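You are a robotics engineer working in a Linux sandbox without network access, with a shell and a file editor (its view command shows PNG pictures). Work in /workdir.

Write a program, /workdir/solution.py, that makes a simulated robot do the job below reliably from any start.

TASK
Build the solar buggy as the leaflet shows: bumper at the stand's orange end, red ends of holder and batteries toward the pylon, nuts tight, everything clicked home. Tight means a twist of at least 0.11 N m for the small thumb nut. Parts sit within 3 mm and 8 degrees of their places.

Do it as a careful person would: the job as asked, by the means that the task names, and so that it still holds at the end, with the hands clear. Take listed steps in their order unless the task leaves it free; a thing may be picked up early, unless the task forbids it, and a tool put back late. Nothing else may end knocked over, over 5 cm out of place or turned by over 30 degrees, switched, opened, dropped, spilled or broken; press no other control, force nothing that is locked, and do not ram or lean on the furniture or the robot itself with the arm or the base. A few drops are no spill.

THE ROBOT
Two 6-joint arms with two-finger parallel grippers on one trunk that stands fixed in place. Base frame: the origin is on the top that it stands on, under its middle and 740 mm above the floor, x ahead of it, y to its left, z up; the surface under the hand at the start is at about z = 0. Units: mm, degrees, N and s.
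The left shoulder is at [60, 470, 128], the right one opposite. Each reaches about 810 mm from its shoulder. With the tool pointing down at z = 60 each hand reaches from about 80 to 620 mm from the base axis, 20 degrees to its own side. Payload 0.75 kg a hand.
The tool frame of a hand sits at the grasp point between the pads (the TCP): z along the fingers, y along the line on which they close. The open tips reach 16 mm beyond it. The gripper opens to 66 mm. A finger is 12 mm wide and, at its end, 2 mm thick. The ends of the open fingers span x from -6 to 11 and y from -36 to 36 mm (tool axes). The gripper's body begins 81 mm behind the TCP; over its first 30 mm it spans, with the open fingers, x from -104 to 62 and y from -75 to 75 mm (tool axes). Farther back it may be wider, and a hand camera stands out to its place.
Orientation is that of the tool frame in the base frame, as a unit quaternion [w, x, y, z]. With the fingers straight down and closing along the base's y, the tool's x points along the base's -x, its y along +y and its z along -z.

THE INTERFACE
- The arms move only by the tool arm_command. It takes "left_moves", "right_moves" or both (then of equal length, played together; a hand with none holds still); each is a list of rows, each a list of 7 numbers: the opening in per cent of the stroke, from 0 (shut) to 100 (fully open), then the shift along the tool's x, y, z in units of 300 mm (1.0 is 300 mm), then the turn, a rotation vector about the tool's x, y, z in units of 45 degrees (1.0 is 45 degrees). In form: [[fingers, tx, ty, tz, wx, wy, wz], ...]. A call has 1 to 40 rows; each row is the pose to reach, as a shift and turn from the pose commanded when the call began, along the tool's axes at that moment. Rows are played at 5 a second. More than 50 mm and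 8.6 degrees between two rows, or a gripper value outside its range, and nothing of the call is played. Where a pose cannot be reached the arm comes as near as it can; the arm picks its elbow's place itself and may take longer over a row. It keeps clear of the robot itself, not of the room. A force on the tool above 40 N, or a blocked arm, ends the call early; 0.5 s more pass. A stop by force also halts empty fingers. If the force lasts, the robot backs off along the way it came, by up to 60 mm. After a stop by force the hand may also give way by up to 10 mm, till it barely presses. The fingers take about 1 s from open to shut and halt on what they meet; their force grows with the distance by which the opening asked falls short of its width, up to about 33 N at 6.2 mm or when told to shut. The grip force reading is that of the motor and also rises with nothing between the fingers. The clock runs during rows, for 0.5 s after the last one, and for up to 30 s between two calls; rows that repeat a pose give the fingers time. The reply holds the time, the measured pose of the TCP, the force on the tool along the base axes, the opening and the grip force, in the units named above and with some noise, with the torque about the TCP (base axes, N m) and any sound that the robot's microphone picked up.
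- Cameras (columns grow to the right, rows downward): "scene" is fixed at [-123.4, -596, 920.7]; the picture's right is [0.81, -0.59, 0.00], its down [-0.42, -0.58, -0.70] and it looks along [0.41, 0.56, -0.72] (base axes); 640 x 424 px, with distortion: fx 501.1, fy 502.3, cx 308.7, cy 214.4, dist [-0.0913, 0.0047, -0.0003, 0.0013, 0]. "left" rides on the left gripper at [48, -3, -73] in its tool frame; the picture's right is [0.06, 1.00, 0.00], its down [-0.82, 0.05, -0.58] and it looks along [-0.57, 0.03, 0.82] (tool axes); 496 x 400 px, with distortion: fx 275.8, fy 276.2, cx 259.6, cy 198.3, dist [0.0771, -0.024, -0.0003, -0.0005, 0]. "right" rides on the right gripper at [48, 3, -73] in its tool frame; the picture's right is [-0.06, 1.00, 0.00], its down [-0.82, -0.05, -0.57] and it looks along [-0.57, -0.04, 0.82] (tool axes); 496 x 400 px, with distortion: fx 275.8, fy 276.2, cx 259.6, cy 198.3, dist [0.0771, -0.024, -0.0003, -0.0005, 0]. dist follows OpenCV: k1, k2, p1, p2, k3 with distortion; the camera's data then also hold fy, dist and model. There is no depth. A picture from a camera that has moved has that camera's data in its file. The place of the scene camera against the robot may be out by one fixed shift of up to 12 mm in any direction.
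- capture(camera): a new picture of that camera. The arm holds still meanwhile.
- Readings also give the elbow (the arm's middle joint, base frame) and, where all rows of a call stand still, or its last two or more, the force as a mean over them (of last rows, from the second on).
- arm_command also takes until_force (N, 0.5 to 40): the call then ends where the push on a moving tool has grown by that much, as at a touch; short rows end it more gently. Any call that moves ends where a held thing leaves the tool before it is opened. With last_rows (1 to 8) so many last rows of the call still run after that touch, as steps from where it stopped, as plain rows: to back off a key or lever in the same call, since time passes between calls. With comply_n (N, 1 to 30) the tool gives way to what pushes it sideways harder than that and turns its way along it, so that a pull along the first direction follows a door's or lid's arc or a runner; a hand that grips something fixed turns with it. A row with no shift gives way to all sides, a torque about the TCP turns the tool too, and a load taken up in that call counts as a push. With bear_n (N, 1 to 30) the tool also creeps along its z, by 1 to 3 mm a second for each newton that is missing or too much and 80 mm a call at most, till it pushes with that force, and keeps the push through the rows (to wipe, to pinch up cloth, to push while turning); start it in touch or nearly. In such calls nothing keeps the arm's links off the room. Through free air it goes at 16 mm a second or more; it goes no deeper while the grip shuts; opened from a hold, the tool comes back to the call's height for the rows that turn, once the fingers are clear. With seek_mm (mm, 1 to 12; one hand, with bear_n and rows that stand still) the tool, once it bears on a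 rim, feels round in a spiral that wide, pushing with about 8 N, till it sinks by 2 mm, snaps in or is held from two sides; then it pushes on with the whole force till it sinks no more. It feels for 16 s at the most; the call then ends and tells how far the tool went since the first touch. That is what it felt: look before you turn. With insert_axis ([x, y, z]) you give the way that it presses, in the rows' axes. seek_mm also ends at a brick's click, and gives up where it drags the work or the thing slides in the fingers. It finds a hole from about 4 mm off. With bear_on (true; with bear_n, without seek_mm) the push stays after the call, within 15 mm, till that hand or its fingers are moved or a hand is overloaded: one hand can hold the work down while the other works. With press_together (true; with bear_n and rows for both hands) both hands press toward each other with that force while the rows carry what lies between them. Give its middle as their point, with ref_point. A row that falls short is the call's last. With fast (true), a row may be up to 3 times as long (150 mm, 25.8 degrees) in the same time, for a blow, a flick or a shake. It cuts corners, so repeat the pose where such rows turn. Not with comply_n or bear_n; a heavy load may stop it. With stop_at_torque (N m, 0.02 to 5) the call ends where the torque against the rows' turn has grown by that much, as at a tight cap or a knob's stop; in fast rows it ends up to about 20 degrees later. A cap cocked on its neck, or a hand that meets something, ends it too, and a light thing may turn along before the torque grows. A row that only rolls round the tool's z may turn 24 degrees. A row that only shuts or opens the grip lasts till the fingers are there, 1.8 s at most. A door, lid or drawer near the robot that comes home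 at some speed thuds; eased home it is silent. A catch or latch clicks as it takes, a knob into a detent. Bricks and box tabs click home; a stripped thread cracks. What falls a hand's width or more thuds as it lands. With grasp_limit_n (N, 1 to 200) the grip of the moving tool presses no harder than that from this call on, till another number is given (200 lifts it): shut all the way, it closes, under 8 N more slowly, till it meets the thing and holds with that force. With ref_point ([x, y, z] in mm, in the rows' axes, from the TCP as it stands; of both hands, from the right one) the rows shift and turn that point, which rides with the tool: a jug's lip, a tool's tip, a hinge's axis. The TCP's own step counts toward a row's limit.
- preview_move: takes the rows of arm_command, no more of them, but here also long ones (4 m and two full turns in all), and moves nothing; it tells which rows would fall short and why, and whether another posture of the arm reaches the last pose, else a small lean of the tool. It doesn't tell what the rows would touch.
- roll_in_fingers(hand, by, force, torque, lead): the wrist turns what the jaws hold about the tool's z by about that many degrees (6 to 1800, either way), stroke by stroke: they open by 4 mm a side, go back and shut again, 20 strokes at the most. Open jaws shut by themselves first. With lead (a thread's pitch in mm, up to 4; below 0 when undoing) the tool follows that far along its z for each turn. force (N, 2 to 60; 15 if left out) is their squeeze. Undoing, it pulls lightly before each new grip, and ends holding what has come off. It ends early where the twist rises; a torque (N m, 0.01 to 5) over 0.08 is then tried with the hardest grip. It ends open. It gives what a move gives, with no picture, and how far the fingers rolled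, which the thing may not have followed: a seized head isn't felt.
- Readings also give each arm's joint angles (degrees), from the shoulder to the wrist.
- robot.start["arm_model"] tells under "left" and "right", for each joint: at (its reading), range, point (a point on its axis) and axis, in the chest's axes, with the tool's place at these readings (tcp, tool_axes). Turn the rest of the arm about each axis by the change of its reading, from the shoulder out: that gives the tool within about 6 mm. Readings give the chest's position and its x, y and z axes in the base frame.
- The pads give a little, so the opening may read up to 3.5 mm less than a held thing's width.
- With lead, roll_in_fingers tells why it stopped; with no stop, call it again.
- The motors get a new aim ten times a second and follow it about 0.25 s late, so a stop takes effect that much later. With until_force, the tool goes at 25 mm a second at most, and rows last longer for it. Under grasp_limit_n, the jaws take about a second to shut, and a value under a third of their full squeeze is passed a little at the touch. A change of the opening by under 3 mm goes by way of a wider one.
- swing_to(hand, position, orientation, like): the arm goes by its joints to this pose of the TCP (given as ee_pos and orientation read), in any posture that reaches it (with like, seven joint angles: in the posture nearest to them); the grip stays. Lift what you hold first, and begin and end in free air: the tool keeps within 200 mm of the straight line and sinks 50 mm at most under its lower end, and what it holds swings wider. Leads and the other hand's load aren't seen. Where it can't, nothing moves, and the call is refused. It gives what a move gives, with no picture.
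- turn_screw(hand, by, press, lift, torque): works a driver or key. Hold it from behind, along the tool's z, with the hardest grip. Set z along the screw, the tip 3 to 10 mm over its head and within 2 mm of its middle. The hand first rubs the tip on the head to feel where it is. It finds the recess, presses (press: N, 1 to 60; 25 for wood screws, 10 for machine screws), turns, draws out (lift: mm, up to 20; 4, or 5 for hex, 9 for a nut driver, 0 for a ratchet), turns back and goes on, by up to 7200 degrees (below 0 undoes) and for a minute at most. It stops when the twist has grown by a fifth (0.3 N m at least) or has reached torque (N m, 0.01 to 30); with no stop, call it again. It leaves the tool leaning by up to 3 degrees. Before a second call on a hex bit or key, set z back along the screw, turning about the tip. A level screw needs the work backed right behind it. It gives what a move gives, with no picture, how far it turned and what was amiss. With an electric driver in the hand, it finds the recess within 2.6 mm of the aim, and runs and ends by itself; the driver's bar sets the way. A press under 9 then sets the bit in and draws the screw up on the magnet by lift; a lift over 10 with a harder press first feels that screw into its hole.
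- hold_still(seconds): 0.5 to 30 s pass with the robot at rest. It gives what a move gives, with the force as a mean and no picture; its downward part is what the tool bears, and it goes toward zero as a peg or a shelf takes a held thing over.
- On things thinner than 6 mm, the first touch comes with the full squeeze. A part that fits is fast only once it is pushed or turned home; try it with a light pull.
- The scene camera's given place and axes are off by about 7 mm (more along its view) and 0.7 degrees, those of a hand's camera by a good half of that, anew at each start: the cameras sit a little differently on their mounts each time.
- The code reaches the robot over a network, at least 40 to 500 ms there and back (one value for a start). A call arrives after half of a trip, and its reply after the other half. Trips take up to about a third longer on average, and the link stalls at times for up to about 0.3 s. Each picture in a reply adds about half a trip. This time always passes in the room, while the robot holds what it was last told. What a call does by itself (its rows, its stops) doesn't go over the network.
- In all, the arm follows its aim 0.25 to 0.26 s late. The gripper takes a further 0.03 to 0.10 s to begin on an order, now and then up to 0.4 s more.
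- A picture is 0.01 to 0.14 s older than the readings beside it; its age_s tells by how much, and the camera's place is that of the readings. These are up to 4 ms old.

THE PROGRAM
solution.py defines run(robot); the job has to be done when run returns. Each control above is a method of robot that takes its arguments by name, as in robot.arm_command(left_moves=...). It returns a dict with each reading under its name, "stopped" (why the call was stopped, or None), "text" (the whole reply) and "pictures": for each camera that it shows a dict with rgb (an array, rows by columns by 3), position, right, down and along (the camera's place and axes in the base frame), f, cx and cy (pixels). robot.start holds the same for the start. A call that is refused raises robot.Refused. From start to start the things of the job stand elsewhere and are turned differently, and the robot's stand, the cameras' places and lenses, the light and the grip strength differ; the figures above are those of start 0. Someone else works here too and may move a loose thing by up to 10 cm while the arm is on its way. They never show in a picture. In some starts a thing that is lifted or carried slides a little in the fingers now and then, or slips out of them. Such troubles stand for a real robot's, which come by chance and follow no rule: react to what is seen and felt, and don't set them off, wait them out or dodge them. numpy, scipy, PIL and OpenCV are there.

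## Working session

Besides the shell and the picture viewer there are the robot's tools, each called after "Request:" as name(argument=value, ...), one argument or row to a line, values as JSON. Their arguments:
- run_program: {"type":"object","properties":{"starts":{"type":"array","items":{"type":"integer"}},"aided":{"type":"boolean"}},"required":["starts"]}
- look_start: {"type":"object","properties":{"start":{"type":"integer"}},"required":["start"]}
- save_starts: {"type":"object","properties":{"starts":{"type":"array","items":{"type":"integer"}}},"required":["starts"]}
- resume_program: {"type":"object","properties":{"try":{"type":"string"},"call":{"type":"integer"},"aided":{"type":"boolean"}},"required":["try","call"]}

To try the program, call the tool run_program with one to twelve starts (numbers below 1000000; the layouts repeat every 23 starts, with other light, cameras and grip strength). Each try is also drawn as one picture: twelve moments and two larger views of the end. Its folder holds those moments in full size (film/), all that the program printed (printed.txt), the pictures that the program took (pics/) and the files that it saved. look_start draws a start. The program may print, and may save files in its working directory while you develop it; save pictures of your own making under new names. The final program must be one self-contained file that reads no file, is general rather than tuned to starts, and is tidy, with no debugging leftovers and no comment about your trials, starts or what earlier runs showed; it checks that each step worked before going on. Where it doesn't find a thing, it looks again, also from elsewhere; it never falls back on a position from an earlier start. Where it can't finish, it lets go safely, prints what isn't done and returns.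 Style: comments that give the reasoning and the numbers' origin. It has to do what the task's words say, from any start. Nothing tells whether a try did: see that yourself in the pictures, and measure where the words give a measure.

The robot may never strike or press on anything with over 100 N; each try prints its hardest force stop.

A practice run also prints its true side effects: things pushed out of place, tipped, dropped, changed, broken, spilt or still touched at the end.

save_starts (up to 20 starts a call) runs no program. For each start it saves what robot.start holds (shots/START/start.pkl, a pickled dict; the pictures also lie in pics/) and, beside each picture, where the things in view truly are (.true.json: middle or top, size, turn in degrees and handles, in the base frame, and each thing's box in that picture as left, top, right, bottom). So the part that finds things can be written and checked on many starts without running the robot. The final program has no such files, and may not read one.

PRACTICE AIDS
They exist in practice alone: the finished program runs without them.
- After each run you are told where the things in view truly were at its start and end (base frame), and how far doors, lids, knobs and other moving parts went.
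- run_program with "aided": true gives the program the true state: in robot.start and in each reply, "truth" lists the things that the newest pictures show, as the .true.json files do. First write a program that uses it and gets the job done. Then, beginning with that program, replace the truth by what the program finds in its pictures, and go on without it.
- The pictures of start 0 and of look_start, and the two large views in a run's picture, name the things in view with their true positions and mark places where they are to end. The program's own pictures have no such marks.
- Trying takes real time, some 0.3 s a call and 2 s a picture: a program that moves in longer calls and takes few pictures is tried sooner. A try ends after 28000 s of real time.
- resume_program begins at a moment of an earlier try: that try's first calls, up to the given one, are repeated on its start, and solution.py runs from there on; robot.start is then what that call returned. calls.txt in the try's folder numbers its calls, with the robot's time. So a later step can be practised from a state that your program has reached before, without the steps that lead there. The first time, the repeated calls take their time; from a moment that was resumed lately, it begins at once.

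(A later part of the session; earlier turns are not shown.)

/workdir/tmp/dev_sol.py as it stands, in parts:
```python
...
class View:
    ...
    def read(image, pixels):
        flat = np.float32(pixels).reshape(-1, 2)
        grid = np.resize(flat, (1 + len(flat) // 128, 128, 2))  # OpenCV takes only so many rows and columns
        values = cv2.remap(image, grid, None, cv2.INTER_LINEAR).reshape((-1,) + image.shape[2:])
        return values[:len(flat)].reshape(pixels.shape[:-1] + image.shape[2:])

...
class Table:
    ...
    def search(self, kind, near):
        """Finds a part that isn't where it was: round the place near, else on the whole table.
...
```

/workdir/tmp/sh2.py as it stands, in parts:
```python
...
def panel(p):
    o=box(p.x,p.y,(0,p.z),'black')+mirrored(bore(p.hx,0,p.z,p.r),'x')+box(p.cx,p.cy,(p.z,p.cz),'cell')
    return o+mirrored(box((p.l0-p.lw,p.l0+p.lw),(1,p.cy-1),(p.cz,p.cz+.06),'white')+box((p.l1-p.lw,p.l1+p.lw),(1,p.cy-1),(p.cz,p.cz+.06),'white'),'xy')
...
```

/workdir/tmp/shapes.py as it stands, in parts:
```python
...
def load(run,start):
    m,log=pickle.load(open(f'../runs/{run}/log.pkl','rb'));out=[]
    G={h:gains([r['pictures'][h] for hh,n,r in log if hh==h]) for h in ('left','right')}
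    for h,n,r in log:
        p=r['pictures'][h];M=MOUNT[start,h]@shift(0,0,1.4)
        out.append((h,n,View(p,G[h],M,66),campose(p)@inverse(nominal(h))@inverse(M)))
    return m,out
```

Request:
run_program(
  starts=[139,141,143,144,146,147,148,150,152,165,158,159],
  aided=false,
)

```text
start 139: the program ran to its end; ended at 2461 s after 1027 calls; force stops 0; side effects: none; picture: runs/044_start139/film.png
truly, at the start (base frame, mm): buggy chassis middle [449.0, 7.0, 28.0], turned -103.0 degrees; wheel axle middle [157.0, -133.0, 22.0], turned -82.0 degrees; wheel axle middle [304.0, 239.0, 22.0], turned 166.0 degrees; panel spacer middle [477.0, -365.0, 18.0], turned 167.0 degrees; panel spacer middle [228.0, -270.0, 18.0], turned -127.0 degrees; roof panel middle [485.0, -182.0, 14.0], turned -87.0 degrees; buggy motor middle [273.0, -277.0, 8.0], turned 169.0 degrees; axle keeper middle [209.0, -41.0, 5.0], turned -32.0 degrees; axle keeper middle [598.0, 244.0, 5.0], turned -84.0 degrees; bumper middle [378.0, 266.0, 7.0], turned -139.0 degrees; twin cell holder middle [478.0, 184.0, 9.0], turned -87.0 degrees; solar battery middle [662.0, 306.0, 7.0], turned 37.0 degrees; solar battery middle [257.0, 59.0, 7.0], turned 113.0 degrees; switch block middle [591.0, -259.0, 9.0], turned 88.0 degrees; small thumb nut middle [287.0, -185.0, 7.0], turned 142.0 degrees; small thumb nut middle [259.0, -129.0, 7.0], turned -133.0 degrees
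truly, at the end (base frame, mm): buggy chassis middle [335.0, -10.0, 48.0], turned -90.0 degrees; wheel axle middle [335.0, -97.0, 31.0], turned 90.0 degrees; wheel axle middle [336.0, 86.0, 31.0], turned 90.0 degrees; panel spacer middle [335.0, 33.0, 42.0], turned 91.0 degrees; roof panel middle [335.0, -8.0, 62.0], turned 90.0 degrees; buggy motor middle [335.0, 62.0, 92.0], turned -180.0 degrees; axle keeper middle [335.0, -96.0, 43.0], turned 90.0 degrees; axle keeper middle [335.0, 86.0, 43.0], turned 90.0 degrees; bumper middle [335.0, -118.0, 31.0], turned 90.0 degrees; twin cell holder middle [335.0, -8.0, 33.0], turned -90.0 degrees; solar battery middle [320.0, -8.0, 34.0], turned -89.0 degrees; switch block middle [335.0, -71.0, 33.0], turned -90.0 degrees; small thumb nut middle [335.0, 34.0, 70.0], turned -102.0 degrees; small thumb nut middle [335.0, -50.0, 70.0], turned -12.0 degrees; motor pylon middle [335.0, 58.0, 58.0], turned 90.0 degrees; saddle clip middle [335.0, 58.0, 94.0], turned -90.0 degrees
stopped in row 8 (left hand): the held thing left the tool; the commanded pose is now the measured one; trying again
the battery isn't where it was; trying again
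The buggy is built.

start 141: the program ran to its end; ended at 2212 s after 979 calls; force stops 0; side effects: none; picture: runs/044_start141/film.png
truly, at the start (base frame, mm): buggy chassis middle [206.0, -108.0, 28.0], turned -90.0 degrees; wheel axle middle [427.0, -36.0, 22.0], turned -95.0 degrees; wheel axle middle [188.0, 209.0, 22.0], turned -65.0 degrees; panel spacer middle [192.0, -283.0, 18.0], turned 176.0 degrees; panel spacer middle [368.0, -469.0, 18.0], turned 171.0 degrees; roof panel middle [486.0, -224.0, 14.0], turned -86.0 degrees; buggy motor middle [358.0, -355.0, 8.0], turned 172.0 degrees; axle keeper middle [226.0, 112.0, 5.0], turned -92.0 degrees; axle keeper middle [546.0, 316.0, 5.0], turned -119.0 degrees; bumper middle [319.0, 216.0, 7.0], turned -127.0 degrees; twin cell holder middle [614.0, 224.0, 9.0], turned -168.0 degrees; solar battery middle [406.0, 145.0, 7.0], turned 32.0 degrees; solar battery middle [474.0, 81.0, 7.0], turned 77.0 degrees; switch block middle [264.0, -258.0, 9.0], turned -92.0 degrees; small thumb nut middle [360.0, -227.0, 7.0], turned -74.0 degrees; small thumb nut middle [312.0, -271.0, 7.0], turned -54.0 degrees
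truly, at the end (base frame, mm): buggy chassis middle [335.0, -60.0, 48.0], turned -90.0 degrees; wheel axle middle [334.0, -147.0, 31.0], turned -90.0 degrees; wheel axle middle [335.0, 36.0, 31.0], turned 90.0 degrees; panel spacer middle [334.0, -16.0, 42.0], turned 49.0 degrees; roof panel middle [334.0, -58.0, 62.0], turned -90.0 degrees; buggy motor middle [334.0, 11.0, 92.0], turned -180.0 degrees; axle keeper middle [335.0, -146.0, 43.0], turned -90.0 degrees; axle keeper middle [335.0, 36.0, 43.0], turned 90.0 degrees; bumper middle [335.0, -168.0, 31.0], turned -90.0 degrees; twin cell holder middle [335.0, -58.0, 33.0], turned -90.0 degrees; solar battery middle [320.0, -59.0, 34.0], turned -90.0 degrees; switch block middle [335.0, -121.0, 33.0], turned -90.0 degrees; small thumb nut middle [335.0, -100.0, 70.0], turned 146.0 degrees; small thumb nut middle [335.0, -16.0, 70.0], turned 153.0 degrees; motor pylon middle [335.0, 8.0, 58.0], turned 90.0 degrees; saddle clip middle [335.0, 8.0, 94.0], turned -90.0 degrees
the stand can't be made out; trying again
stopped in row 7 (right hand): the held thing left the tool; the commanded pose is now the measured one; trying again
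The buggy is built.

start 143: the program ran to its end; ended at 2125 s after 917 calls; force stops 0; side effects: none; picture: runs/044_start143/film.png
truly, at the start (base frame, mm): buggy chassis middle [471.0, 47.0, 28.0], turned -85.0 degrees; wheel axle middle [235.0, 3.0, 22.0], turned 150.0 degrees; wheel axle middle [142.0, 148.0, 22.0], turned -158.0 degrees; panel spacer middle [240.0, -230.0, 18.0], turned 174.0 degrees; roof panel middle [485.0, -138.0, 14.0], turned -90.0 degrees; buggy motor middle [389.0, -258.0, 8.0], turned 177.0 degrees; axle keeper middle [503.0, 423.0, 5.0], turned 35.0 degrees; axle keeper middle [291.0, 335.0, 5.0], turned -40.0 degrees; bumper middle [385.0, 276.0, 7.0], turned -105.0 degrees; twin cell holder middle [492.0, 230.0, 9.0], turned -103.0 degrees; solar battery middle [369.0, 212.0, 7.0], turned -152.0 degrees; solar battery middle [273.0, 246.0, 7.0], turned 74.0 degrees; switch block middle [349.0, -147.0, 9.0], turned 99.0 degrees; small thumb nut middle [378.0, -194.0, 7.0], turned -135.0 degrees; small thumb nut middle [280.0, -243.0, 7.0], turned -86.0 degrees; motor pylon middle [282.0, -171.0, 34.0], turned 61.0 degrees
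truly, at the end (base frame, mm): buggy chassis middle [335.0, 40.0, 48.0], turned -90.0 degrees; wheel axle middle [335.0, -47.0, 31.0], turned -90.0 degrees; wheel axle middle [335.0, 135.0, 31.0], turned -90.0 degrees; panel spacer middle [334.0, 83.0, 42.0], turned -57.0 degrees; roof panel middle [334.0, 41.0, 62.0], turned -90.0 degrees; axle keeper middle [335.0, -46.0, 43.0], turned 90.0 degrees; axle keeper middle [335.0, 136.0, 43.0], turned -90.0 degrees; bumper middle [335.0, -68.0, 31.0], turned -90.0 degrees; twin cell holder middle [335.0, 42.0, 33.0], turned -90.0 degrees; solar battery middle [320.0, 42.0, 34.0], turned -90.0 degrees; small thumb nut middle [335.0, 84.0, 70.0], turned 106.0 degrees; motor pylon middle [335.0, 108.0, 58.0], turned -89.0 degrees; saddle clip middle [335.0, 108.0, 94.0], turned 90.0 degrees; pusher propeller middle [334.0, 131.0, 92.0], turned 1.0 degrees; blue scoop middle [344.0, 426.0, 26.0], turned -90.0 degrees; blue scoop middle [344.0, 498.0, 26.0], turned -90.0 degrees
The buggy is built.

start 144: the program ran to its end; ended at 1992 s after 922 calls; force stops 0; side effects: none; picture: runs/044_start144/film.png
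truly, at the start (base frame, mm): buggy chassis middle [427.0, -81.0, 28.0], turned -92.0 degrees; wheel axle middle [104.0, -146.0, 22.0], turned -61.0 degrees; wheel axle middle [151.0, -10.0, 22.0], turned -85.0 degrees; panel spacer middle [224.0, -144.0, 18.0], turned 165.0 degrees; panel spacer middle [501.0, -400.0, 18.0], turned 87.0 degrees; roof panel middle [435.0, -288.0, 14.0], turned -90.0 degrees; buggy motor middle [272.0, -340.0, 8.0], turned 153.0 degrees; axle keeper middle [433.0, 307.0, 5.0], turned -143.0 degrees; axle keeper middle [346.0, 87.0, 5.0], turned -151.0 degrees; bumper middle [221.0, 128.0, 7.0], turned 22.0 degrees; twin cell holder middle [431.0, 95.0, 9.0], turned -118.0 degrees; solar battery middle [359.0, -53.0, 7.0], turned -116.0 degrees; solar battery middle [273.0, 89.0, 7.0], turned -119.0 degrees; switch block middle [149.0, -282.0, 9.0], turned -111.0 degrees; small thumb nut middle [194.0, -267.0, 7.0], turned -128.0 degrees; small thumb nut middle [196.0, -319.0, 7.0], turned 165.0 degrees
truly, at the end (base frame, mm): buggy chassis middle [285.0, -110.0, 48.0], turned -90.0 degrees; wheel axle middle [284.0, -196.0, 31.0], turned -90.0 degrees; wheel axle middle [285.0, -14.0, 31.0], turned 90.0 degrees; panel spacer middle [285.0, -66.0, 42.0], turned -157.0 degrees; roof panel middle [285.0, -108.0, 62.0], turned -90.0 degrees; buggy motor middle [284.0, -39.0, 92.0], turned 180.0 degrees; axle keeper middle [285.0, -14.0, 43.0], turned 90.0 degrees; axle keeper middle [285.0, -196.0, 43.0], turned -90.0 degrees; bumper middle [285.0, -218.0, 31.0], turned 90.0 degrees; twin cell holder middle [285.0, -108.0, 33.0], turned -90.0 degrees; solar battery middle [270.0, -108.0, 34.0], turned -90.0 degrees; small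 thumb nut middle [285.0, -150.0, 70.0], turned 29.0 degrees; small thumb nut middle [285.0, -66.0, 70.0], turned -24.0 degrees; motor pylon middle [285.0, -42.0, 58.0], turned -90.0 degrees; saddle clip middle [285.0, -42.0, 94.0], turned -91.0 degrees; pusher propeller middle [285.0, -19.0, 92.0], turned 0.0 degrees
The buggy is built.

start 146: the program ran to its end; ended at 1937 s after 871 calls; force stops 0; side effects: none; picture: runs/044_start146/film.png
truly, at the start (base frame, mm): buggy chassis middle [438.0, -101.0, 28.0], turned -95.0 degrees; wheel axle middle [180.0, -164.0, 22.0], turned 49.0 degrees; wheel axle middle [233.0, 47.0, 22.0], turned -27.0 degrees; panel spacer middle [332.0, -150.0, 18.0], turned 46.0 degrees; panel spacer middle [235.0, -301.0, 18.0], turned 177.0 degrees; roof panel middle [443.0, -295.0, 14.0], turned -96.0 degrees; buggy motor middle [367.0, -293.0, 8.0], turned 151.0 degrees; axle keeper middle [113.0, 111.0, 5.0], turned 5.0 degrees; axle keeper middle [78.0, -92.0, 5.0], turned 137.0 degrees; bumper middle [239.0, 145.0, 7.0], turned -157.0 degrees; twin cell holder middle [367.0, 98.0, 9.0], turned -96.0 degrees; solar battery middle [420.0, 260.0, 7.0], turned -7.0 degrees; solar battery middle [529.0, 210.0, 7.0], turned -152.0 degrees; small thumb nut middle [283.0, -295.0, 7.0], turned -146.0 degrees; small thumb nut middle [300.0, -463.0, 7.0], turned -172.0 degrees; motor pylon middle [267.0, -350.0, 34.0], turned 170.0 degrees
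truly, at the end (base frame, mm): buggy chassis middle [285.0, -110.0, 48.0], turned -90.0 degrees; wheel axle middle [285.0, -196.0, 31.0], turned -89.0 degrees; wheel axle middle [284.0, -14.0, 31.0], turned -90.0 degrees; panel spacer middle [285.0, -66.0, 42.0], turned -25.0 degrees; roof panel middle [285.0, -108.0, 62.0], turned 90.0 degrees; buggy motor middle [285.0, -38.0, 92.0], turned 180.0 degrees; axle keeper middle [285.0, -14.0, 43.0], turned -90.0 degrees; axle keeper middle [285.0, -196.0, 43.0], turned 90.0 degrees; bumper middle [285.0, -218.0, 31.0], turned -90.0 degrees; twin cell holder middle [285.0, -108.0, 33.0], turned -90.0 degrees; solar battery middle [270.0, -108.0, 34.0], turned -89.0 degrees; switch block middle [285.0, -171.0, 33.0], turned -90.0 degrees; small thumb nut middle [285.0, -150.0, 70.0], turned 63.0 degrees; small thumb nut middle [285.0, -66.0, 70.0], turned 81.0 degrees; motor pylon middle [285.0, -42.0, 58.0], turned -90.0 degrees; saddle clip middle [285.0, -42.0, 94.0], turned 91.0 degrees
The buggy is built.

start 147: the program ran to its end; ended at 2666 s after 1156 calls; force stops 0; side effects: none; picture: runs/044_start147/film.png
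truly, at the start (base frame, mm): buggy chassis middle [455.0, -10.0, 28.0], turned -90.0 degrees; wheel axle middle [175.0, 138.0, 22.0], turned -105.0 degrees; wheel axle middle [503.0, 166.0, 22.0], turned 173.0 degrees; panel spacer middle [527.0, -308.0, 18.0], turned -2.0 degrees; panel spacer middle [263.0, 145.0, 18.0], turned 54.0 degrees; roof panel middle [500.0, -220.0, 14.0], turned -89.0 degrees; buggy motor middle [411.0, -289.0, 8.0], turned 175.0 degrees; axle keeper middle [232.0, -75.0, 5.0], turned 109.0 degrees; axle keeper middle [391.0, 328.0, 5.0], turned 90.0 degrees; bumper middle [336.0, 263.0, 7.0], turned -24.0 degrees; twin cell holder middle [423.0, 175.0, 9.0], turned 111.0 degrees; solar battery middle [392.0, 89.0, 7.0], turned -50.0 degrees; solar battery middle [561.0, 360.0, 7.0], turned 114.0 degrees; switch block middle [177.0, -204.0, 9.0], turned 19.0 degrees; small thumb nut middle [226.0, -127.0, 7.0], turned -153.0 degrees; small thumb nut middle [273.0, -160.0, 7.0], turned -153.0 degrees
truly, at the end (base frame, mm): buggy chassis middle [335.0, -10.0, 48.0], turned -90.0 degrees; wheel axle middle [335.0, -96.0, 31.0], turned 90.0 degrees; wheel axle middle [335.0, 86.0, 31.0], turned -90.0 degrees; panel spacer middle [335.0, 34.0, 42.0], turned -178.0 degrees; roof panel middle [334.0, -8.0, 62.0], turned -90.0 degrees; buggy motor middle [334.0, 62.0, 92.0], turned -180.0 degrees; axle keeper middle [335.0, -96.0, 43.0], turned 90.0 degrees; axle keeper middle [335.0, 86.0, 43.0], turned 90.0 degrees; bumper middle [335.0, -118.0, 31.0], turned -90.0 degrees; twin cell holder middle [335.0, -8.0, 33.0], turned -89.0 degrees; solar battery middle [320.0, -8.0, 34.0], turned -90.0 degrees; switch block middle [335.0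, -71.0, 33.0], turned 90.0 degrees; small thumb nut middle [335.0, -50.0, 70.0], turned -12.0 degrees; small thumb nut middle [335.0, 34.0, 70.0], turned 21.0 degrees; motor pylon middle [335.0, 58.0, 58.0], turned 90.0 degrees; saddle clip middle [335.0, 58.0, 94.0], turned 90.0 degrees
stopped in row 17 (right hand): the held thing left the tool; the commanded pose is now the measured one; trying again
The buggy is built.

start 148: the program ran to its end; ended at 2205 s after 929 calls; force stops 0; side effects: none; picture: runs/044_start148/film.png
truly, at the start (base frame, mm): buggy chassis middle [383.0, 55.0, 28.0], turned -98.0 degrees; wheel axle middle [203.0, -21.0, 22.0], turned -145.0 degrees; wheel axle middle [138.0, 85.0, 22.0], turned 84.0 degrees; panel spacer middle [204.0, -111.0, 18.0], turned -27.0 degrees; panel spacer middle [521.0, -300.0, 18.0], turned -156.0 degrees; roof panel middle [441.0, -153.0, 14.0], turned -94.0 degrees; buggy motor middle [372.0, -225.0, 8.0], turned 150.0 degrees; axle keeper middle [246.0, 333.0, 5.0], turned 127.0 degrees; axle keeper middle [188.0, 181.0, 5.0], turned 152.0 degrees; bumper middle [267.0, 252.0, 7.0], turned 86.0 degrees; twin cell holder middle [393.0, 245.0, 9.0], turned -67.0 degrees; solar battery middle [467.0, 131.0, 7.0], turned 107.0 degrees; solar battery middle [323.0, 228.0, 7.0], turned 96.0 degrees; switch block middle [410.0, -386.0, 9.0], turned -125.0 degrees; motor pylon middle [348.0, -153.0, 34.0], turned 7.0 degrees; saddle clip middle [454.0, -262.0, 10.0], turned -13.0 degrees
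truly, at the end (base frame, mm): buggy chassis middle [285.0, 40.0, 48.0], turned -90.0 degrees; wheel axle middle [285.0, -46.0, 31.0], turned 90.0 degrees; wheel axle middle [284.0, 135.0, 31.0], turned 90.0 degrees; panel spacer middle [285.0, -1.0, 42.0], turned -176.0 degrees; roof panel middle [285.0, 42.0, 62.0], turned -90.0 degrees; buggy motor middle [285.0, 112.0, 92.0], turned 179.0 degrees; axle keeper middle [285.0, 136.0, 43.0], turned 90.0 degrees; axle keeper middle [285.0, -46.0, 43.0], turned 90.0 degrees; bumper middle [285.0, -68.0, 31.0], turned 90.0 degrees; twin cell holder middle [285.0, 42.0, 33.0], turned -90.0 degrees; solar battery middle [270.0, 42.0, 34.0], turned -90.0 degrees; switch block middle [285.0, -21.0, 33.0], turned -90.0 degrees; small thumb nut middle [285.0, 0.0, 70.0], turned 19.0 degrees; small thumb nut middle [285.0, 84.0, 70.0], turned 65.0 degrees; motor pylon middle [285.0, 108.0, 58.0], turned 90.0 degrees; saddle clip middle [285.0, 108.0, 94.0], turned 90.0 degrees
The buggy is built.

start 150: the program ran to its end; ended at 3376 s after 1390 calls; force stops 0; side effects: none; picture: runs/044_start150/film.png
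truly, at the start (base frame, mm): buggy chassis middle [462.0, -9.0, 28.0], turned -89.0 degrees; wheel axle middle [183.0, 72.0, 22.0], turned 91.0 degrees; wheel axle middle [119.0, 181.0, 22.0], turned -108.0 degrees; panel spacer middle [362.0, -269.0, 18.0], turned -145.0 degrees; roof panel middle [480.0, -199.0, 14.0], turned -91.0 degrees; buggy motor middle [367.0, -319.0, 8.0], turned -174.0 degrees; axle keeper middle [325.0, 183.0, 5.0], turned -172.0 degrees; axle keeper middle [288.0, 293.0, 5.0], turned -154.0 degrees; bumper middle [352.0, 277.0, 7.0], turned -16.0 degrees; twin cell holder middle [472.0, 163.0, 9.0], turned 90.0 degrees; solar battery middle [630.0, 349.0, 7.0], turned 93.0 degrees; solar battery middle [136.0, 269.0, 7.0], turned 59.0 degrees; small thumb nut middle [247.0, -181.0, 7.0], turned -99.0 degrees; small thumb nut middle [403.0, -258.0, 7.0], turned -164.0 degrees; motor pylon middle [400.0, -177.0, 34.0], turned -167.0 degrees; saddle clip middle [481.0, -386.0, 10.0], turned -92.0 degrees
truly, at the end (base frame, mm): buggy chassis middle [335.0, -10.0, 48.0], turned -90.0 degrees; wheel axle middle [336.0, -97.0, 31.0], turned 90.0 degrees; wheel axle middle [336.0, 86.0, 31.0], turned 89.0 degrees; panel spacer middle [336.0, 34.0, 42.0], turned 107.0 degrees; roof panel middle [336.0, -9.0, 62.0], turned -90.0 degrees; buggy motor middle [335.0, 61.0, 92.0], turned -180.0 degrees; axle keeper middle [335.0, -96.0, 43.0], turned -90.0 degrees; axle keeper middle [335.0, 86.0, 43.0], turned 90.0 degrees; bumper middle [335.0, -118.0, 31.0], turned -90.0 degrees; twin cell holder middle [335.0, -8.0, 33.0], turned -90.0 degrees; solar battery middle [320.0, -9.0, 34.0], turned -89.0 degrees; small thumb nut middle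 [335.0, 34.0, 70.0], turned 97.0 degrees; motor pylon middle [335.0, 58.0, 58.0], turned -90.0 degrees; saddle clip middle [335.0, 58.0, 94.0], turned -90.0 degrees; pusher propeller middle [335.0, 81.0, 92.0], turned 0.0 degrees; blue scoop middle [344.0, 376.0, 26.0], turned -90.0 degrees
stopped in row 7 (right hand): the held thing left the tool; the commanded pose is now the measured one; trying again
a pose is beyond the right arm's reach; trying again
stopped in row 6 (left hand): the held thing left the tool; the commanded pose is now the measured one; trying again
stopped in row 5 (left hand): the held thing left the tool; the commanded pose is now the measured one; trying again
stopped in row 6 (left hand): the held thing left the tool; the commanded pose is now the measured one; trying again
The buggy is built.

start 152: the program ran to its end; ended at 2424 s after 1106 calls; force stops 0; side effects: none; picture: runs/044_start152/film.png
truly, at the start (base frame, mm): buggy chassis middle [405.0, 40.0, 28.0], turned -90.0 degrees; wheel axle middle [138.0, -17.0, 22.0], turned 35.0 degrees; wheel axle middle [386.0, 227.0, 22.0], turned 151.0 degrees; panel spacer middle [192.0, 188.0, 18.0], turned -161.0 degrees; panel spacer middle [236.0, -205.0, 18.0], turned 136.0 degrees; roof panel middle [450.0, -154.0, 14.0], turned -85.0 degrees; buggy motor middle [239.0, -141.0, 8.0], turned -178.0 degrees; axle keeper middle [162.0, 129.0, 5.0], turned -177.0 degrees; axle keeper middle [279.0, 231.0, 5.0], turned 87.0 degrees; bumper middle [358.0, 337.0, 7.0], turned -150.0 degrees; twin cell holder middle [540.0, 317.0, 9.0], turned 121.0 degrees; solar battery middle [427.0, 376.0, 11.0], turned -175.0 degrees; solar battery middle [166.0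, 307.0, 7.0], turned 71.0 degrees; switch block middle [82.0, -246.0, 9.0], turned 46.0 degrees; small thumb nut middle [217.0, -44.0, 7.0], turned -100.0 degrees; small thumb nut middle [224.0, -85.0, 7.0], turned -113.0 degrees
truly, at the end (base frame, mm): buggy chassis middle [285.0, 40.0, 48.0], turned -90.0 degrees; wheel axle middle [285.0, -46.0, 31.0], turned 90.0 degrees; wheel axle middle [285.0, 136.0, 31.0], turned -91.0 degrees; panel spacer middle [285.0, 83.0, 42.0], turned 156.0 degrees; panel spacer middle [286.0, 0.0, 42.0], turned -1.0 degrees; roof panel middle [285.0, 42.0, 62.0], turned -90.0 degrees; buggy motor middle [285.0, 111.0, 92.0], turned -179.0 degrees; axle keeper middle [285.0, -46.0, 43.0], turned 90.0 degrees; axle keeper middle [285.0, 136.0, 43.0], turned 91.0 degrees; bumper middle [285.0, -68.0, 31.0], turned 90.0 degrees; twin cell holder middle [285.0, 42.0, 33.0], turned -90.0 degrees; solar battery middle [270.0, 42.0, 34.0], turned -90.0 degrees; switch block middle [285.0, -21.0, 33.0], turned 90.0 degrees; small thumb nut middle [285.0, 84.0, 70.0], turned -134.0 degrees; small thumb nut middle [285.0, 0.0, 70.0], turned 80.0 degrees; motor pylon middle [285.0, 108.0, 58.0], turned -89.0 degrees
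the battery isn't seen in its place; trying again
stopped in row 9 (left hand): the held thing left the tool; the commanded pose is now the measured one; trying again
The buggy is built.

start 165: the program ran to its end; ended at 2643 s after 1173 calls; force stops 0; side effects: none; picture: runs/044_start165/film.png
truly, at the start (base frame, mm): buggy chassis middle [470.0, -26.0, 28.0], turned -83.0 degrees; wheel axle middle [289.0, 147.0, 22.0], turned -93.0 degrees; wheel axle middle [193.0, 51.0, 22.0], turned 23.0 degrees; panel spacer middle [273.0, -239.0, 18.0], turned 61.0 degrees; panel spacer middle [214.0, -74.0, 18.0], turned 158.0 degrees; roof panel middle [466.0, -216.0, 14.0], turned -88.0 degrees; buggy motor middle [303.0, -348.0, 8.0], turned -145.0 degrees; axle keeper middle [561.0, 324.0, 5.0], turned -164.0 degrees; axle keeper middle [157.0, 161.0, 5.0], turned -101.0 degrees; bumper middle [333.0, 216.0, 7.0], turned -65.0 degrees; twin cell holder middle [665.0, 190.0, 9.0], turned -8.0 degrees; solar battery middle [384.0, 58.0, 7.0], turned 134.0 degrees; solar battery middle [497.0, 364.0, 7.0], turned -90.0 degrees; switch block middle [223.0, -131.0, 9.0], turned 13.0 degrees; small thumb nut middle [375.0, -201.0, 7.0], turned 142.0 degrees; small thumb nut middle [355.0, -340.0, 7.0], turned -100.0 degrees
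truly, at the end (base frame, mm): buggy chassis middle [335.0, -61.0, 48.0], turned -90.0 degrees; wheel axle middle [336.0, 36.0, 31.0], turned 90.0 degrees; wheel axle middle [336.0, -147.0, 31.0], turned 90.0 degrees; panel spacer middle [336.0, -16.0, 42.0], turned -71.0 degrees; panel spacer middle [336.0, -100.0, 42.0], turned 148.0 degrees; roof panel middle [336.0, -58.0, 64.0], turned 89.0 degrees; buggy motor middle [336.0, 11.0, 92.0], turned 180.0 degrees; axle keeper middle [335.0, 35.0, 43.0], turned -90.0 degrees; axle keeper middle [335.0, -147.0, 43.0], turned -90.0 degrees; bumper middle [335.0, -169.0, 31.0], turned -90.0 degrees; twin cell holder middle [335.0, -59.0, 33.0], turned -90.0 degrees; solar battery middle [320.0, -59.0, 34.0], turned -90.0 degrees; small thumb nut middle [335.0, -101.0, 72.0], turned -74.0 degrees; small thumb nut middle [335.0, -17.0, 72.0], turned -73.0 degrees; motor pylon middle [335.0, 8.0, 58.0], turned 90.0 degrees; saddle clip middle [335.0, 8.0, 94.0], turned -90.0 degrees
the battery isn't where it was; trying again
a catch has let go; pressing the parts home again
The buggy is built.

start 158: the program ran to its end; ended at 2343 s after 1034 calls; force stops 0; side effects: none; picture: runs/044_start158/film.png
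truly, at the start (base frame, mm): buggy chassis middle [480.0, -47.0, 28.0], turned -89.0 degrees; wheel axle middle [181.0, -15.0, 22.0], turned 173.0 degrees; wheel axle middle [166.0, 109.0, 22.0], turned 59.0 degrees; panel spacer middle [248.0, 12.0, 18.0], turned -14.0 degrees; panel spacer middle [518.0, -434.0, 18.0], turned -86.0 degrees; roof panel middle [467.0, -281.0, 14.0], turned -96.0 degrees; buggy motor middle [367.0, -330.0, 8.0], turned 156.0 degrees; axle keeper middle [272.0, 113.0, 5.0], turned -62.0 degrees; axle keeper middle [582.0, 315.0, 5.0], turned 23.0 degrees; bumper middle [360.0, 278.0, 7.0], turned 86.0 degrees; twin cell holder middle [479.0, 149.0, 9.0], turned -77.0 degrees; solar battery middle [287.0, 208.0, 7.0], turned 63.0 degrees; switch block middle [274.0, -82.0, 9.0], turned 79.0 degrees; small thumb nut middle [398.0, -126.0, 7.0], turned 0.0 degrees; small thumb nut middle [225.0, -333.0, 7.0], turned -116.0 degrees; motor pylon middle [410.0, -180.0, 34.0], turned 123.0 degrees
truly, at the end (base frame, mm): buggy chassis middle [335.0, -60.0, 48.0], turned -90.0 degrees; wheel axle middle [336.0, -147.0, 31.0], turned -90.0 degrees; wheel axle middle [336.0, 36.0, 31.0], turned -90.0 degrees; panel spacer middle [336.0, -17.0, 42.0], turned -18.0 degrees; roof panel middle [335.0, -58.0, 62.0], turned 90.0 degrees; buggy motor middle [336.0, 11.0, 92.0], turned 179.0 degrees; axle keeper middle [335.0, -146.0, 43.0], turned -90.0 degrees; axle keeper middle [335.0, 36.0, 43.0], turned 90.0 degrees; bumper middle [335.0, -168.0, 31.0], turned 90.0 degrees; twin cell holder middle [335.0, -58.0, 33.0], turned -91.0 degrees; solar battery middle [320.0, -58.0, 34.0], turned -89.0 degrees; small thumb nut middle [335.0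, -16.0, 70.0], turned 75.0 degrees; small thumb nut middle [335.0, -100.0, 70.0], turned 28.0 degrees; motor pylon middle [335.0, 8.0, 58.0], turned 89.0 degrees; saddle clip middle [335.0, 8.0, 94.0], turned 90.0 degrees; pusher propeller middle [336.0, 31.0, 92.0], turned 179.0 degrees
the axle isn't where it was; trying again
The buggy is built.

start 159: the program ran to its end; ended at 1923 s after 909 calls; force stops 0; side effects: none; picture: runs/044_start159/film.png
truly, at the start (base frame, mm): buggy chassis middle [455.0, -88.0, 28.0], turned -92.0 degrees; wheel axle middle [240.0, -98.0, 22.0], turned -23.0 degrees; wheel axle middle [101.0, 72.0, 22.0], turned 176.0 degrees; panel spacer middle [245.0, -451.0, 18.0], turned 87.0 degrees; panel spacer middle [392.0, -154.0, 18.0], turned 35.0 degrees; roof panel middle [495.0, -303.0, 14.0], turned -87.0 degrees; buggy motor middle [354.0, -381.0, 8.0], turned 162.0 degrees; axle keeper middle [228.0, 37.0, 5.0], turned -84.0 degrees; axle keeper middle [358.0, 94.0, 5.0], turned 28.0 degrees; bumper middle [266.0, 198.0, 7.0], turned -82.0 degrees; twin cell holder middle [483.0, 87.0, 9.0], turned -90.0 degrees; solar battery middle [366.0, 151.0, 7.0], turned -176.0 degrees; solar battery middle [336.0, 21.0, 10.0], turned 8.0 degrees; switch block middle [617.0, -351.0, 9.0], turned 149.0 degrees; small thumb nut middle [277.0, -331.0, 7.0], turned -50.0 degrees; small thumb nut middle [358.0, -321.0, 7.0], turned -110.0 degrees
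truly, at the end (base frame, mm): buggy chassis middle [335.0, -110.0, 48.0], turned -90.0 degrees; wheel axle middle [336.0, -196.0, 31.0], turned -89.0 degrees; wheel axle middle [334.0, -14.0, 31.0], turned 90.0 degrees; panel spacer middle [335.0, -66.0, 42.0], turned 5.0 degrees; panel spacer middle [335.0, -150.0, 42.0], turned 32.0 degrees; roof panel middle [335.0, -108.0, 62.0], turned 90.0 degrees; buggy motor middle [334.0, -38.0, 92.0], turned -178.0 degrees; axle keeper middle [335.0, -196.0, 43.0], turned 91.0 degrees; axle keeper middle [335.0, -14.0, 43.0], turned -90.0 degrees; bumper middle [335.0, -218.0, 31.0], turned 90.0 degrees; twin cell holder middle [335.0, -108.0, 33.0], turned -90.0 degrees; solar battery middle [320.0, -108.0, 34.0], turned -90.0 degrees; switch block middle [335.0, -171.0, 33.0], turned -89.0 degrees; small thumb nut middle [335.0, -66.0, 70.0], turned 88.0 degrees; small thumb nut middle [335.0, -150.0, 70.0], turned 9.0 degrees; motor pylon middle [335.0, -42.0, 58.0], turned 90.0 degrees
The buggy is built.
```

View /workdir/runs/044_start165/film.png

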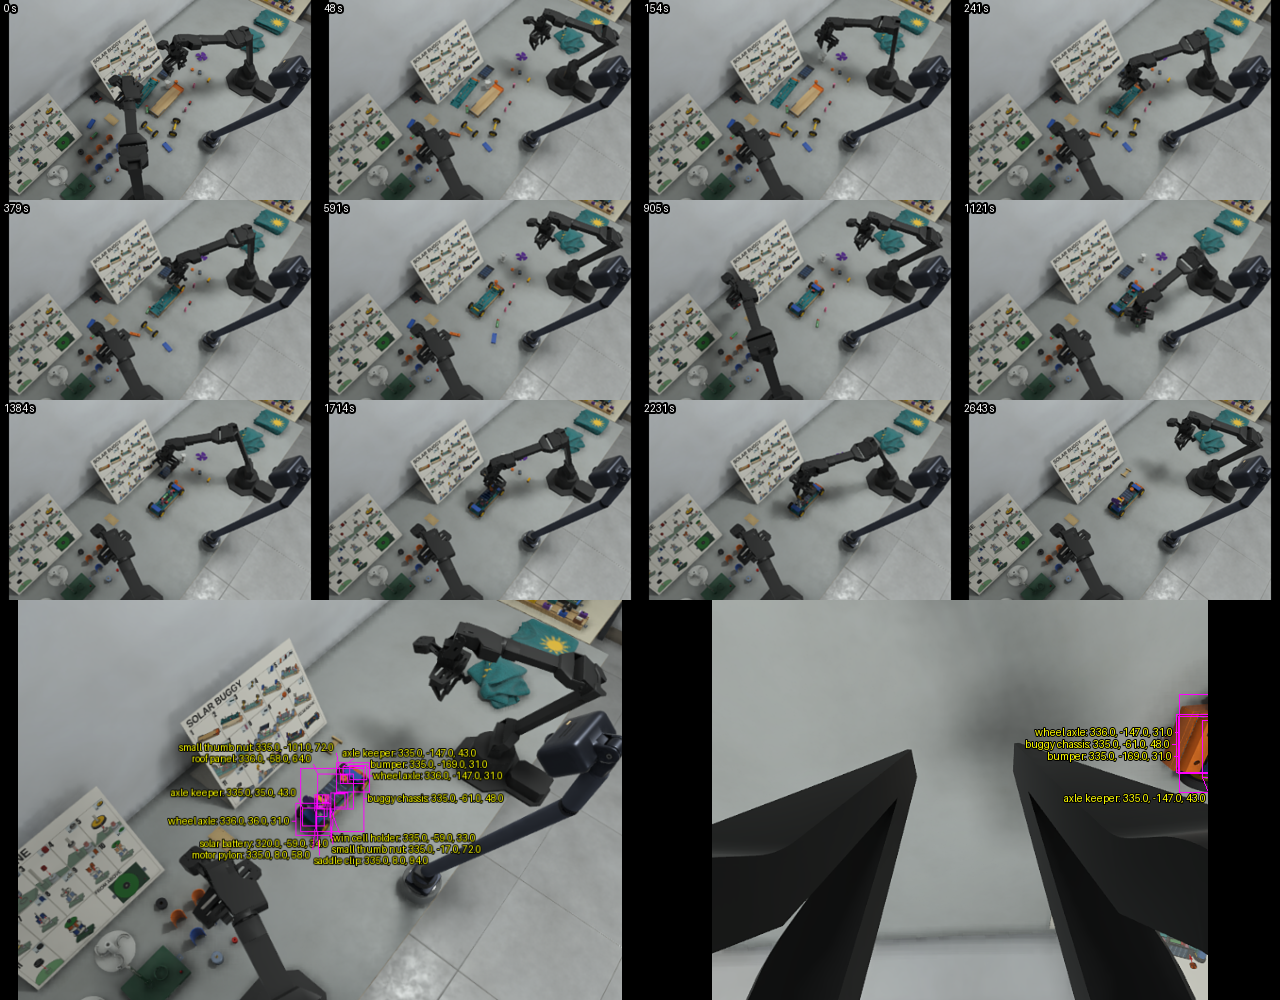

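```bash
cd /workdir; cp solution.py tmp/solution_044.py; rm -rf tmp/src_044; cp -r src tmp/src_044; cd runs/044_start165; python3 - <<'EOF'
import cv2,glob,json,numpy as np
n=lambda f:int(f.split('/')[-1].split('_')[0])
fs=sorted(glob.glob('pics/*.png'),key=n)[25:]
print(len(fs))
for f in fs:
    j=json.load(open(f[:-4]+'.json'));p=j['position']
    if n(f)>480: print(n(f),f.split('_')[1][0],[round(v) for v in p],end=' | ')
EOF
```

```text
204
486 l [621, 235, 151] | 488 l [632, 234, 120] | 494 l [642, 234, 120] | 499 l [155, -137, 128] | 508 r [119, -202, 148] | 510 r [119, -200, 117] | 518 r [119, -202, 114] | 521 r [342, -124, 154] | 528 r [342, -123, 129] | 538 r [327, -17, 158] | 546 r [327, -17, 147] | 550 r [182, 51, 146] | 552 r [182, 51, 113] | 560 r [182, 51, 107] | 563 r [335, -105, 161] | 566 r [334, -103, 140] | 573 r [320, -100, 166] | 576 l [504, 325, 144] | 578 l [506, 324, 111] | 586 l [506, 321, 112] | 588 l [173, -1, 116] | 596 r [243, 37, 145] | 598 r [241, 41, 114] | 605 r [241, 40, 107] | 610 r [346, -15, 150] | 614 r [344, -16, 130] | 621 r [358, -14, 158] | 623 r [196, -41, 156] | 625 r [197, -40, 129] | 632 r [197, -40, 122] | 634 r [327, -60, 204] | 639 r [325, -58, 183] | 641 r [326, -58, 185] | 648 r [325, -59, 180] | 652 r [245, -274, 165] | 654 r [245, -273, 132] | 660 r [246, -273, 128] | 663 r [339, 24, 205] | 667 r [338, 24, 181] | 673 r [338, 25, 173] | 675 r [467, -174, 144] | 677 r [466, -174, 119] | 684 r [466, -172, 111] | 688 r [291, -106, 179] | 692 r [340, -106, 166] | 699 r [327, -17, 184] | 710 r [353, -103, 195] | 721 r [338, -17, 195] | 723 r [339, -15, 166] | 728 r [338, -14, 158] | 732 r [291, -16, 174] | 739 r [339, -15, 159] | 743 r [341, -15, 159] | 755 r [385, -59, 195] | 764 r [384, -58, 188] | 769 r [373, -156, 146] |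 771 r [373, -155, 113] | 778 r [371, -156, 110] | 780 r [326, -56, 184] | 787 r [325, -56, 170] | 795 r [386, -93, 164] | 804 r [389, -94, 166] | 816 r [386, -92, 161] | 829 r [386, -92, 163] | 840 r [387, -91, 162] | 850 r [297, -78, 216] | 852 r [324, -375, 152] | 854 r [324, -375, 122] | 860 r [323, -373, 115] | 863 r [338, 30, 192] | 868 r [338, 28, 170] | 876 r [384, -6, 165] | 890 r [386, -3, 167] | 901 r [386, -4, 162] | 911 r [386, -4, 163] | 922 r [387, -3, 165] | 932 r [292, -22, 220] | 934 r [402, -363, 193] | 936 r [402, -366, 164] | 944 r [402, -364, 154] | 947 r [338, 56, 179] | 951 r [337, 50, 166] | 957 r [338, 51, 208] | 961 r [327, -106, 172] | 971 r [328, -106, 169] | 974 l [333, 116, 153] | 984 l [335, 116, 153] | 987 r [335, -128, 161] | 996 r [337, -126, 159] | 1000 r [342, -196, 144] | 1009 r [340, -197, 147] | 1013 l [386, 9, 205] | 1023 l [384, 6, 215] | 1026 r [296, -339, 156] | 1028 r [293, -333, 122] | 1033 r [289, -330, 120] | 1036 r [338, 36, 213] | 1041 r [337, 35, 191] | 1047 r [337, 26, 230] | 1049 r [215, -344, 157] | 1051 r [211, -344, 127] | 1058 r [205, -344, 125] | 1061 r [339, 36, 216] | 1065 r [338, 36, 194] | 1071 r [341, 28, 229] | 1073 r [334, -460, 149] | 1075 r [331, -461, 122] | 1081 r [333, -460, 119] | 1084 r [150, -40, 116] | 1092 l [228, -73, 150] | 1094 l [228, -77, 121] | 1101 l [229, -76, 117] | 1104 l [301, 147, 109] | 1108 l [302, 135, 86] | 1178 l [301, 146, 107] | 1181 l [300, 134, 85] | 1242 l [302, 159, 124] | 
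```

```bash
cd /workdir/runs/044_start165; python3 - <<'EOF'
import cv2,glob,json,numpy as np
ims=[]
for k in (673,688,692,699,710,721,723,728,732,739,743,755,764,787,840,850,922,932,951,957):
    f=glob.glob(f'pics/{k}_*.png')[0];im=cv2.imread(f);cv2.putText(im,str(k),(5,20),0,.7,(0,0,255),2);ims.append(cv2.resize(im[:330,50:450],None,fx=.78,fy=.78))
cv2.imwrite('/workdir/tmp/m.png',np.vstack([np.hstack(ims[i:i+5]) for i in range(0,len(ims),5)]))
EOF
```

```text
(no output)
```

View /workdir/tmp/m.png

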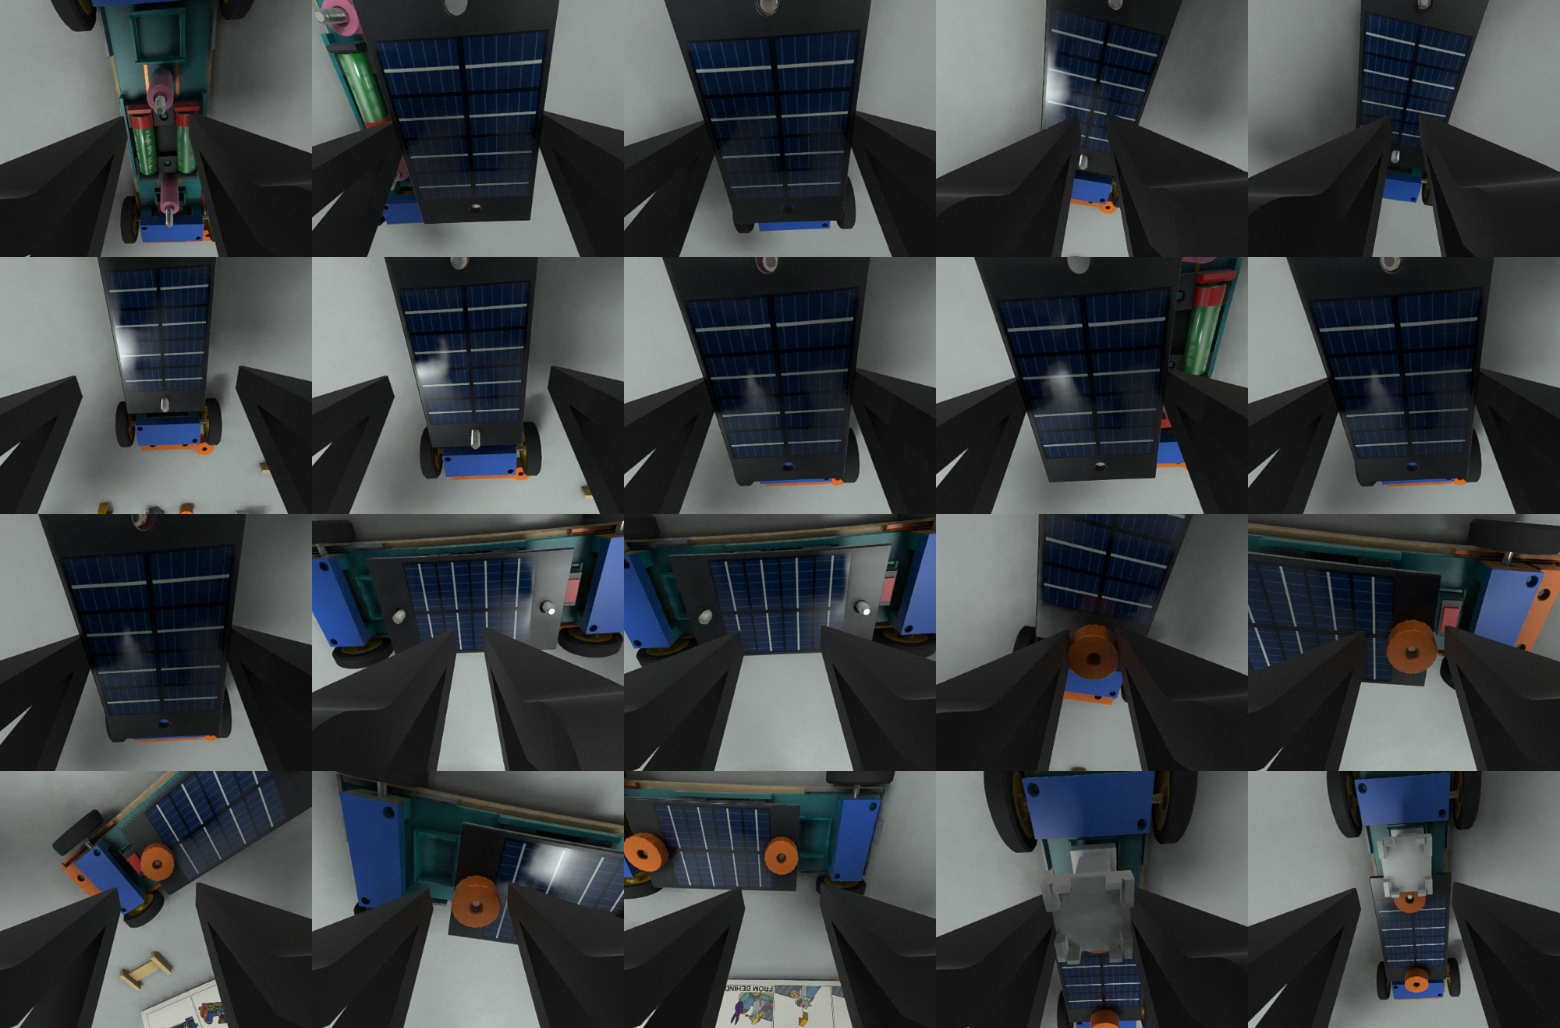

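```bash
cd /workdir; python3 - <<'EOF'
import glob,re
for f in sorted(glob.glob('runs/0[34][0-9]_*/log.txt')):
    if int(f[5:8])<33: continue
    t=open(f).read();m=re.search(r'===== 12 panel(.*?)(=====|$)',t,re.S)
    if not m: continue
    out=[]
    for l in m.group(1).splitlines():
        w=l.split(' ',2)
        if len(w)>2 and w[1] in('in','moved','borne','sought','tips','seated'):
            v=re.findall(r'\[([^\]]*)\]',l);p=[float(x) for x in v[0].split()]
            if w[1]=='seated': out.append(f'SEEN {p[2]:.1f}')
            elif w[1]!='in': out.append(f"{w[1]} {p[0]:.1f},{p[1]:.1f},{p[2]:.1f} F{float(v[1].split()[2]):.0f}")
    print(f[5:-8],' | '.join(out))
EOF
```

```text
034_start46 moved -0.7,-0.6,1.1 F2
034_start49 moved -0.1,0.2,0.7 F7
034_start55 sought -1.1,-1.5,0.6 F5
034_start58 moved -0.4,-0.3,1.1 F10
034_start61 moved -0.5,-0.4,1.1 F6
036_start47 moved 0.5,0.5,2.7 F10 | tips -1.5,1.5,1.3 F13
036_start48 sought 0.1,1.6,-1.5 F4
036_start51 sought -2.1,-1.6,0.3 F15
036_start52 sought 1.3,-2.1,2.8 F6 | moved 1.3,-1.7,2.8 F8 | tips 0.3,1.2,-0.7 F19
036_start54 moved 0.3,-0.3,1.0 F6
036_start62 sought -0.9,-2.2,-0.1 F5
036_start63 moved 0.8,0.5,2.8 F14 | tips -0.6,0.9,1.9 F19 | tips -0.7,0.9,2.0 F13 | moved 0.1,0.9,2.6 F4 | tips 0.2,-0.2,-0.4 F18
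036_start64 moved -0.1,0.1,3.0 F6 | tips -0.4,0.8,3.3 F11 | tips 0.0,1.1,3.3 F17 | moved -1.4,-0.1,1.6 F3 | tips 0.6,1.3,-0.3 F18
036_start65 moved 0.1,1.1,0.7 F8
037_start69 sought -0.8,-1.6,0.5 F1
037_start70 moved 0.7,0.1,2.8 F11 | tips 0.3,1.4,-0.1 F14
037_start71 moved -0.5,0.8,2.8 F15 | tips 0.2,0.1,0.0 F17
037_start72 moved -0.1,-0.2,2.7 F12 | tips -0.5,0.0,1.6 F11 | tips 0.1,0.9,1.8 F16 | moved 0.3,-0.1,1.4 F8 | tips -1.1,1.9,-0.2 F10
037_start74 moved -0.6,1.4,2.0 F6 | tips 0.2,-0.3,-0.6 F16
037_start75 moved -0.3,0.5,2.7 F13 | tips -0.6,0.2,2.0 F14 | tips -0.3,0.5,-0.2 F18
037_start76 moved -0.4,1.9,2.3 F14 | tips -0.3,-1.7,-0.8 F15
037_start79 moved -1.8,0.0,2.6 F7 | tips -0.4,-1.1,0.7 F18
037_start80 moved -0.0,1.5,1.9 F7 | tips -1.1,0.7,0.7 F12
038_start100 moved 0.0,-0.1,1.9 F11 | tips -0.4,0.3,-0.2 F15 | SEEN 0.1
038_start101 sought -0.4,-1.4,1.1 F1 | moved -0.4,-1.4,1.1 F3 | SEEN 0.9
038_start102 moved 0.1,-0.1,2.2 F11 | tips -0.6,-0.7,2.8 F14 | tips -1.8,-0.9,2.6 F19 | moved -0.6,-1.4,2.9 F5 | tips -0.7,0.2,-0.0 F12 | SEEN 0.1
038_start104 sought -0.6,-1.2,0.5 F2 | SEEN 0.7
038_start105 moved -0.4,1.1,2.5 F15 | tips 0.6,0.1,3.4 F14 | tips -1.2,1.8,1.0 F16 | SEEN 1.2
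038_start106 moved -1.2,0.5,2.0 F7 | tips -0.0,0.1,0.1 F17 | SEEN 0.7
038_start108 moved -0.7,0.4,2.6 F14 | tips -0.8,0.3,3.0 F15 | tips 0.6,1.3,2.6 F14 | moved -0.7,1.4,2.5 F13 | tips -1.2,0.7,1.7 F16 | tips -0.2,1.2,1.8 F16 | moved -0.8,0.6,3.2 F15 | tips -0.8,0.9,1.9 F12 | tips 0.1,0.5,0.9 F13 | SEEN 1.6
038_start109 sought -0.5,-0.6,0.5 F2 | SEEN 0.6
038_start111 moved -0.2,0.7,1.6 F2 | tips -1.4,-1.8,-0.0 F16 | SEEN 0.2
038_start98 moved -0.3,0.3,2.4 F15 | tips -1.2,0.1,1.8 F12 | tips -0.4,0.7,-0.1 F13 | SEEN 0.1
039_start103 sought -0.7,0.4,8.9 F-0 | moved -1.8,-1.0,0.5 F7 | SEEN 0.7
039_start107 moved -0.0,0.5,2.8 F15 | tips -1.1,1.0,0.3 F17 | SEEN 0.7
039_start110 moved -0.5,0.3,0.7 F12 | SEEN 1.0
039_start129 moved -0.4,-0.2,1.0 F8 | SEEN 1.1
039_start92 moved -0.8,-0.2,1.2 F0 | SEEN 0.3
039_start93 moved -0.8,-0.3,1.1 F2 | SEEN 0.6
039_start94 moved 0.0,0.9,2.8 F11 | tips -1.0,0.3,0.1 F14 | SEEN 0.2
039_start95 moved 0.5,-0.1,2.8 F13 | tips -0.3,0.9,1.7 F16 | tips -0.5,0.9,2.3 F15 | moved -0.6,-0.4,4.1 F7 | tips -0.7,1.9,0.1 F14 | SEEN -0.1
039_start96 moved -0.1,-0.4,0.5 F4 | SEEN 0.1
039_start97 moved 0.7,1.5,2.5 F9 | tips -1.3,-0.5,-0.5 F9 | SEEN 0.3
039_start99 moved -0.8,0.7,2.0 F9 | tips -1.2,-2.3,-0.4 F14 | SEEN 0.5
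041_start116 borne 1.2,3.1,16.0 F6 | sought 0.6,-2.9,2.2 F0 | moved 0.6,-2.7,2.2 F8 | tips 0.6,1.0,0.2 F13 | SEEN 0.2
041_start117 moved -0.1,0.4,2.8 F13 | tips -0.0,0.2,2.3 F10 | tips -0.0,1.4,0.5 F13 | SEEN 0.1
041_start119 moved 0.6,0.6,2.8 F6 | tips -0.8,0.8,2.2 F14 | tips 0.5,0.1,3.6 F20 | moved -0.4,1.0,1.8 F7 | tips -0.1,0.5,-0.1 F18 | SEEN -0.1
041_start120 moved 0.4,0.8,2.5 F12 | tips -1.2,-1.8,-0.1 F14 | SEEN 0.3
041_start121 moved -1.1,0.2,2.6 F18 | tips 0.5,0.5,1.9 F15 | tips 0.2,1.5,1.9 F16 | moved -0.5,1.3,2.8 F14 | tips -0.4,1.4,2.5 F18 | tips -0.9,0.9,3.2 F15 | moved 0.1,0.8,2.6 F16 | tips -0.8,0.6,2.0 F14 | tips -0.4,0.1,-0.3 F16 | SEEN 0.2
041_start122 moved -0.8,1.0,2.1 F3 | tips -0.4,0.1,1.0 F12 | SEEN 0.9
041_start123 moved 0.1,0.1,0.5 F11 | SEEN 0.4
041_start125 moved -0.8,0.5,1.5 F13 | tips -0.4,-0.5,0.9 F14 | SEEN 0.1
041_start134 moved -0.7,0.6,0.6 F10 | SEEN 0.4
041_start99 moved -0.5,-0.3,0.6 F9 | SEEN 0.6
```

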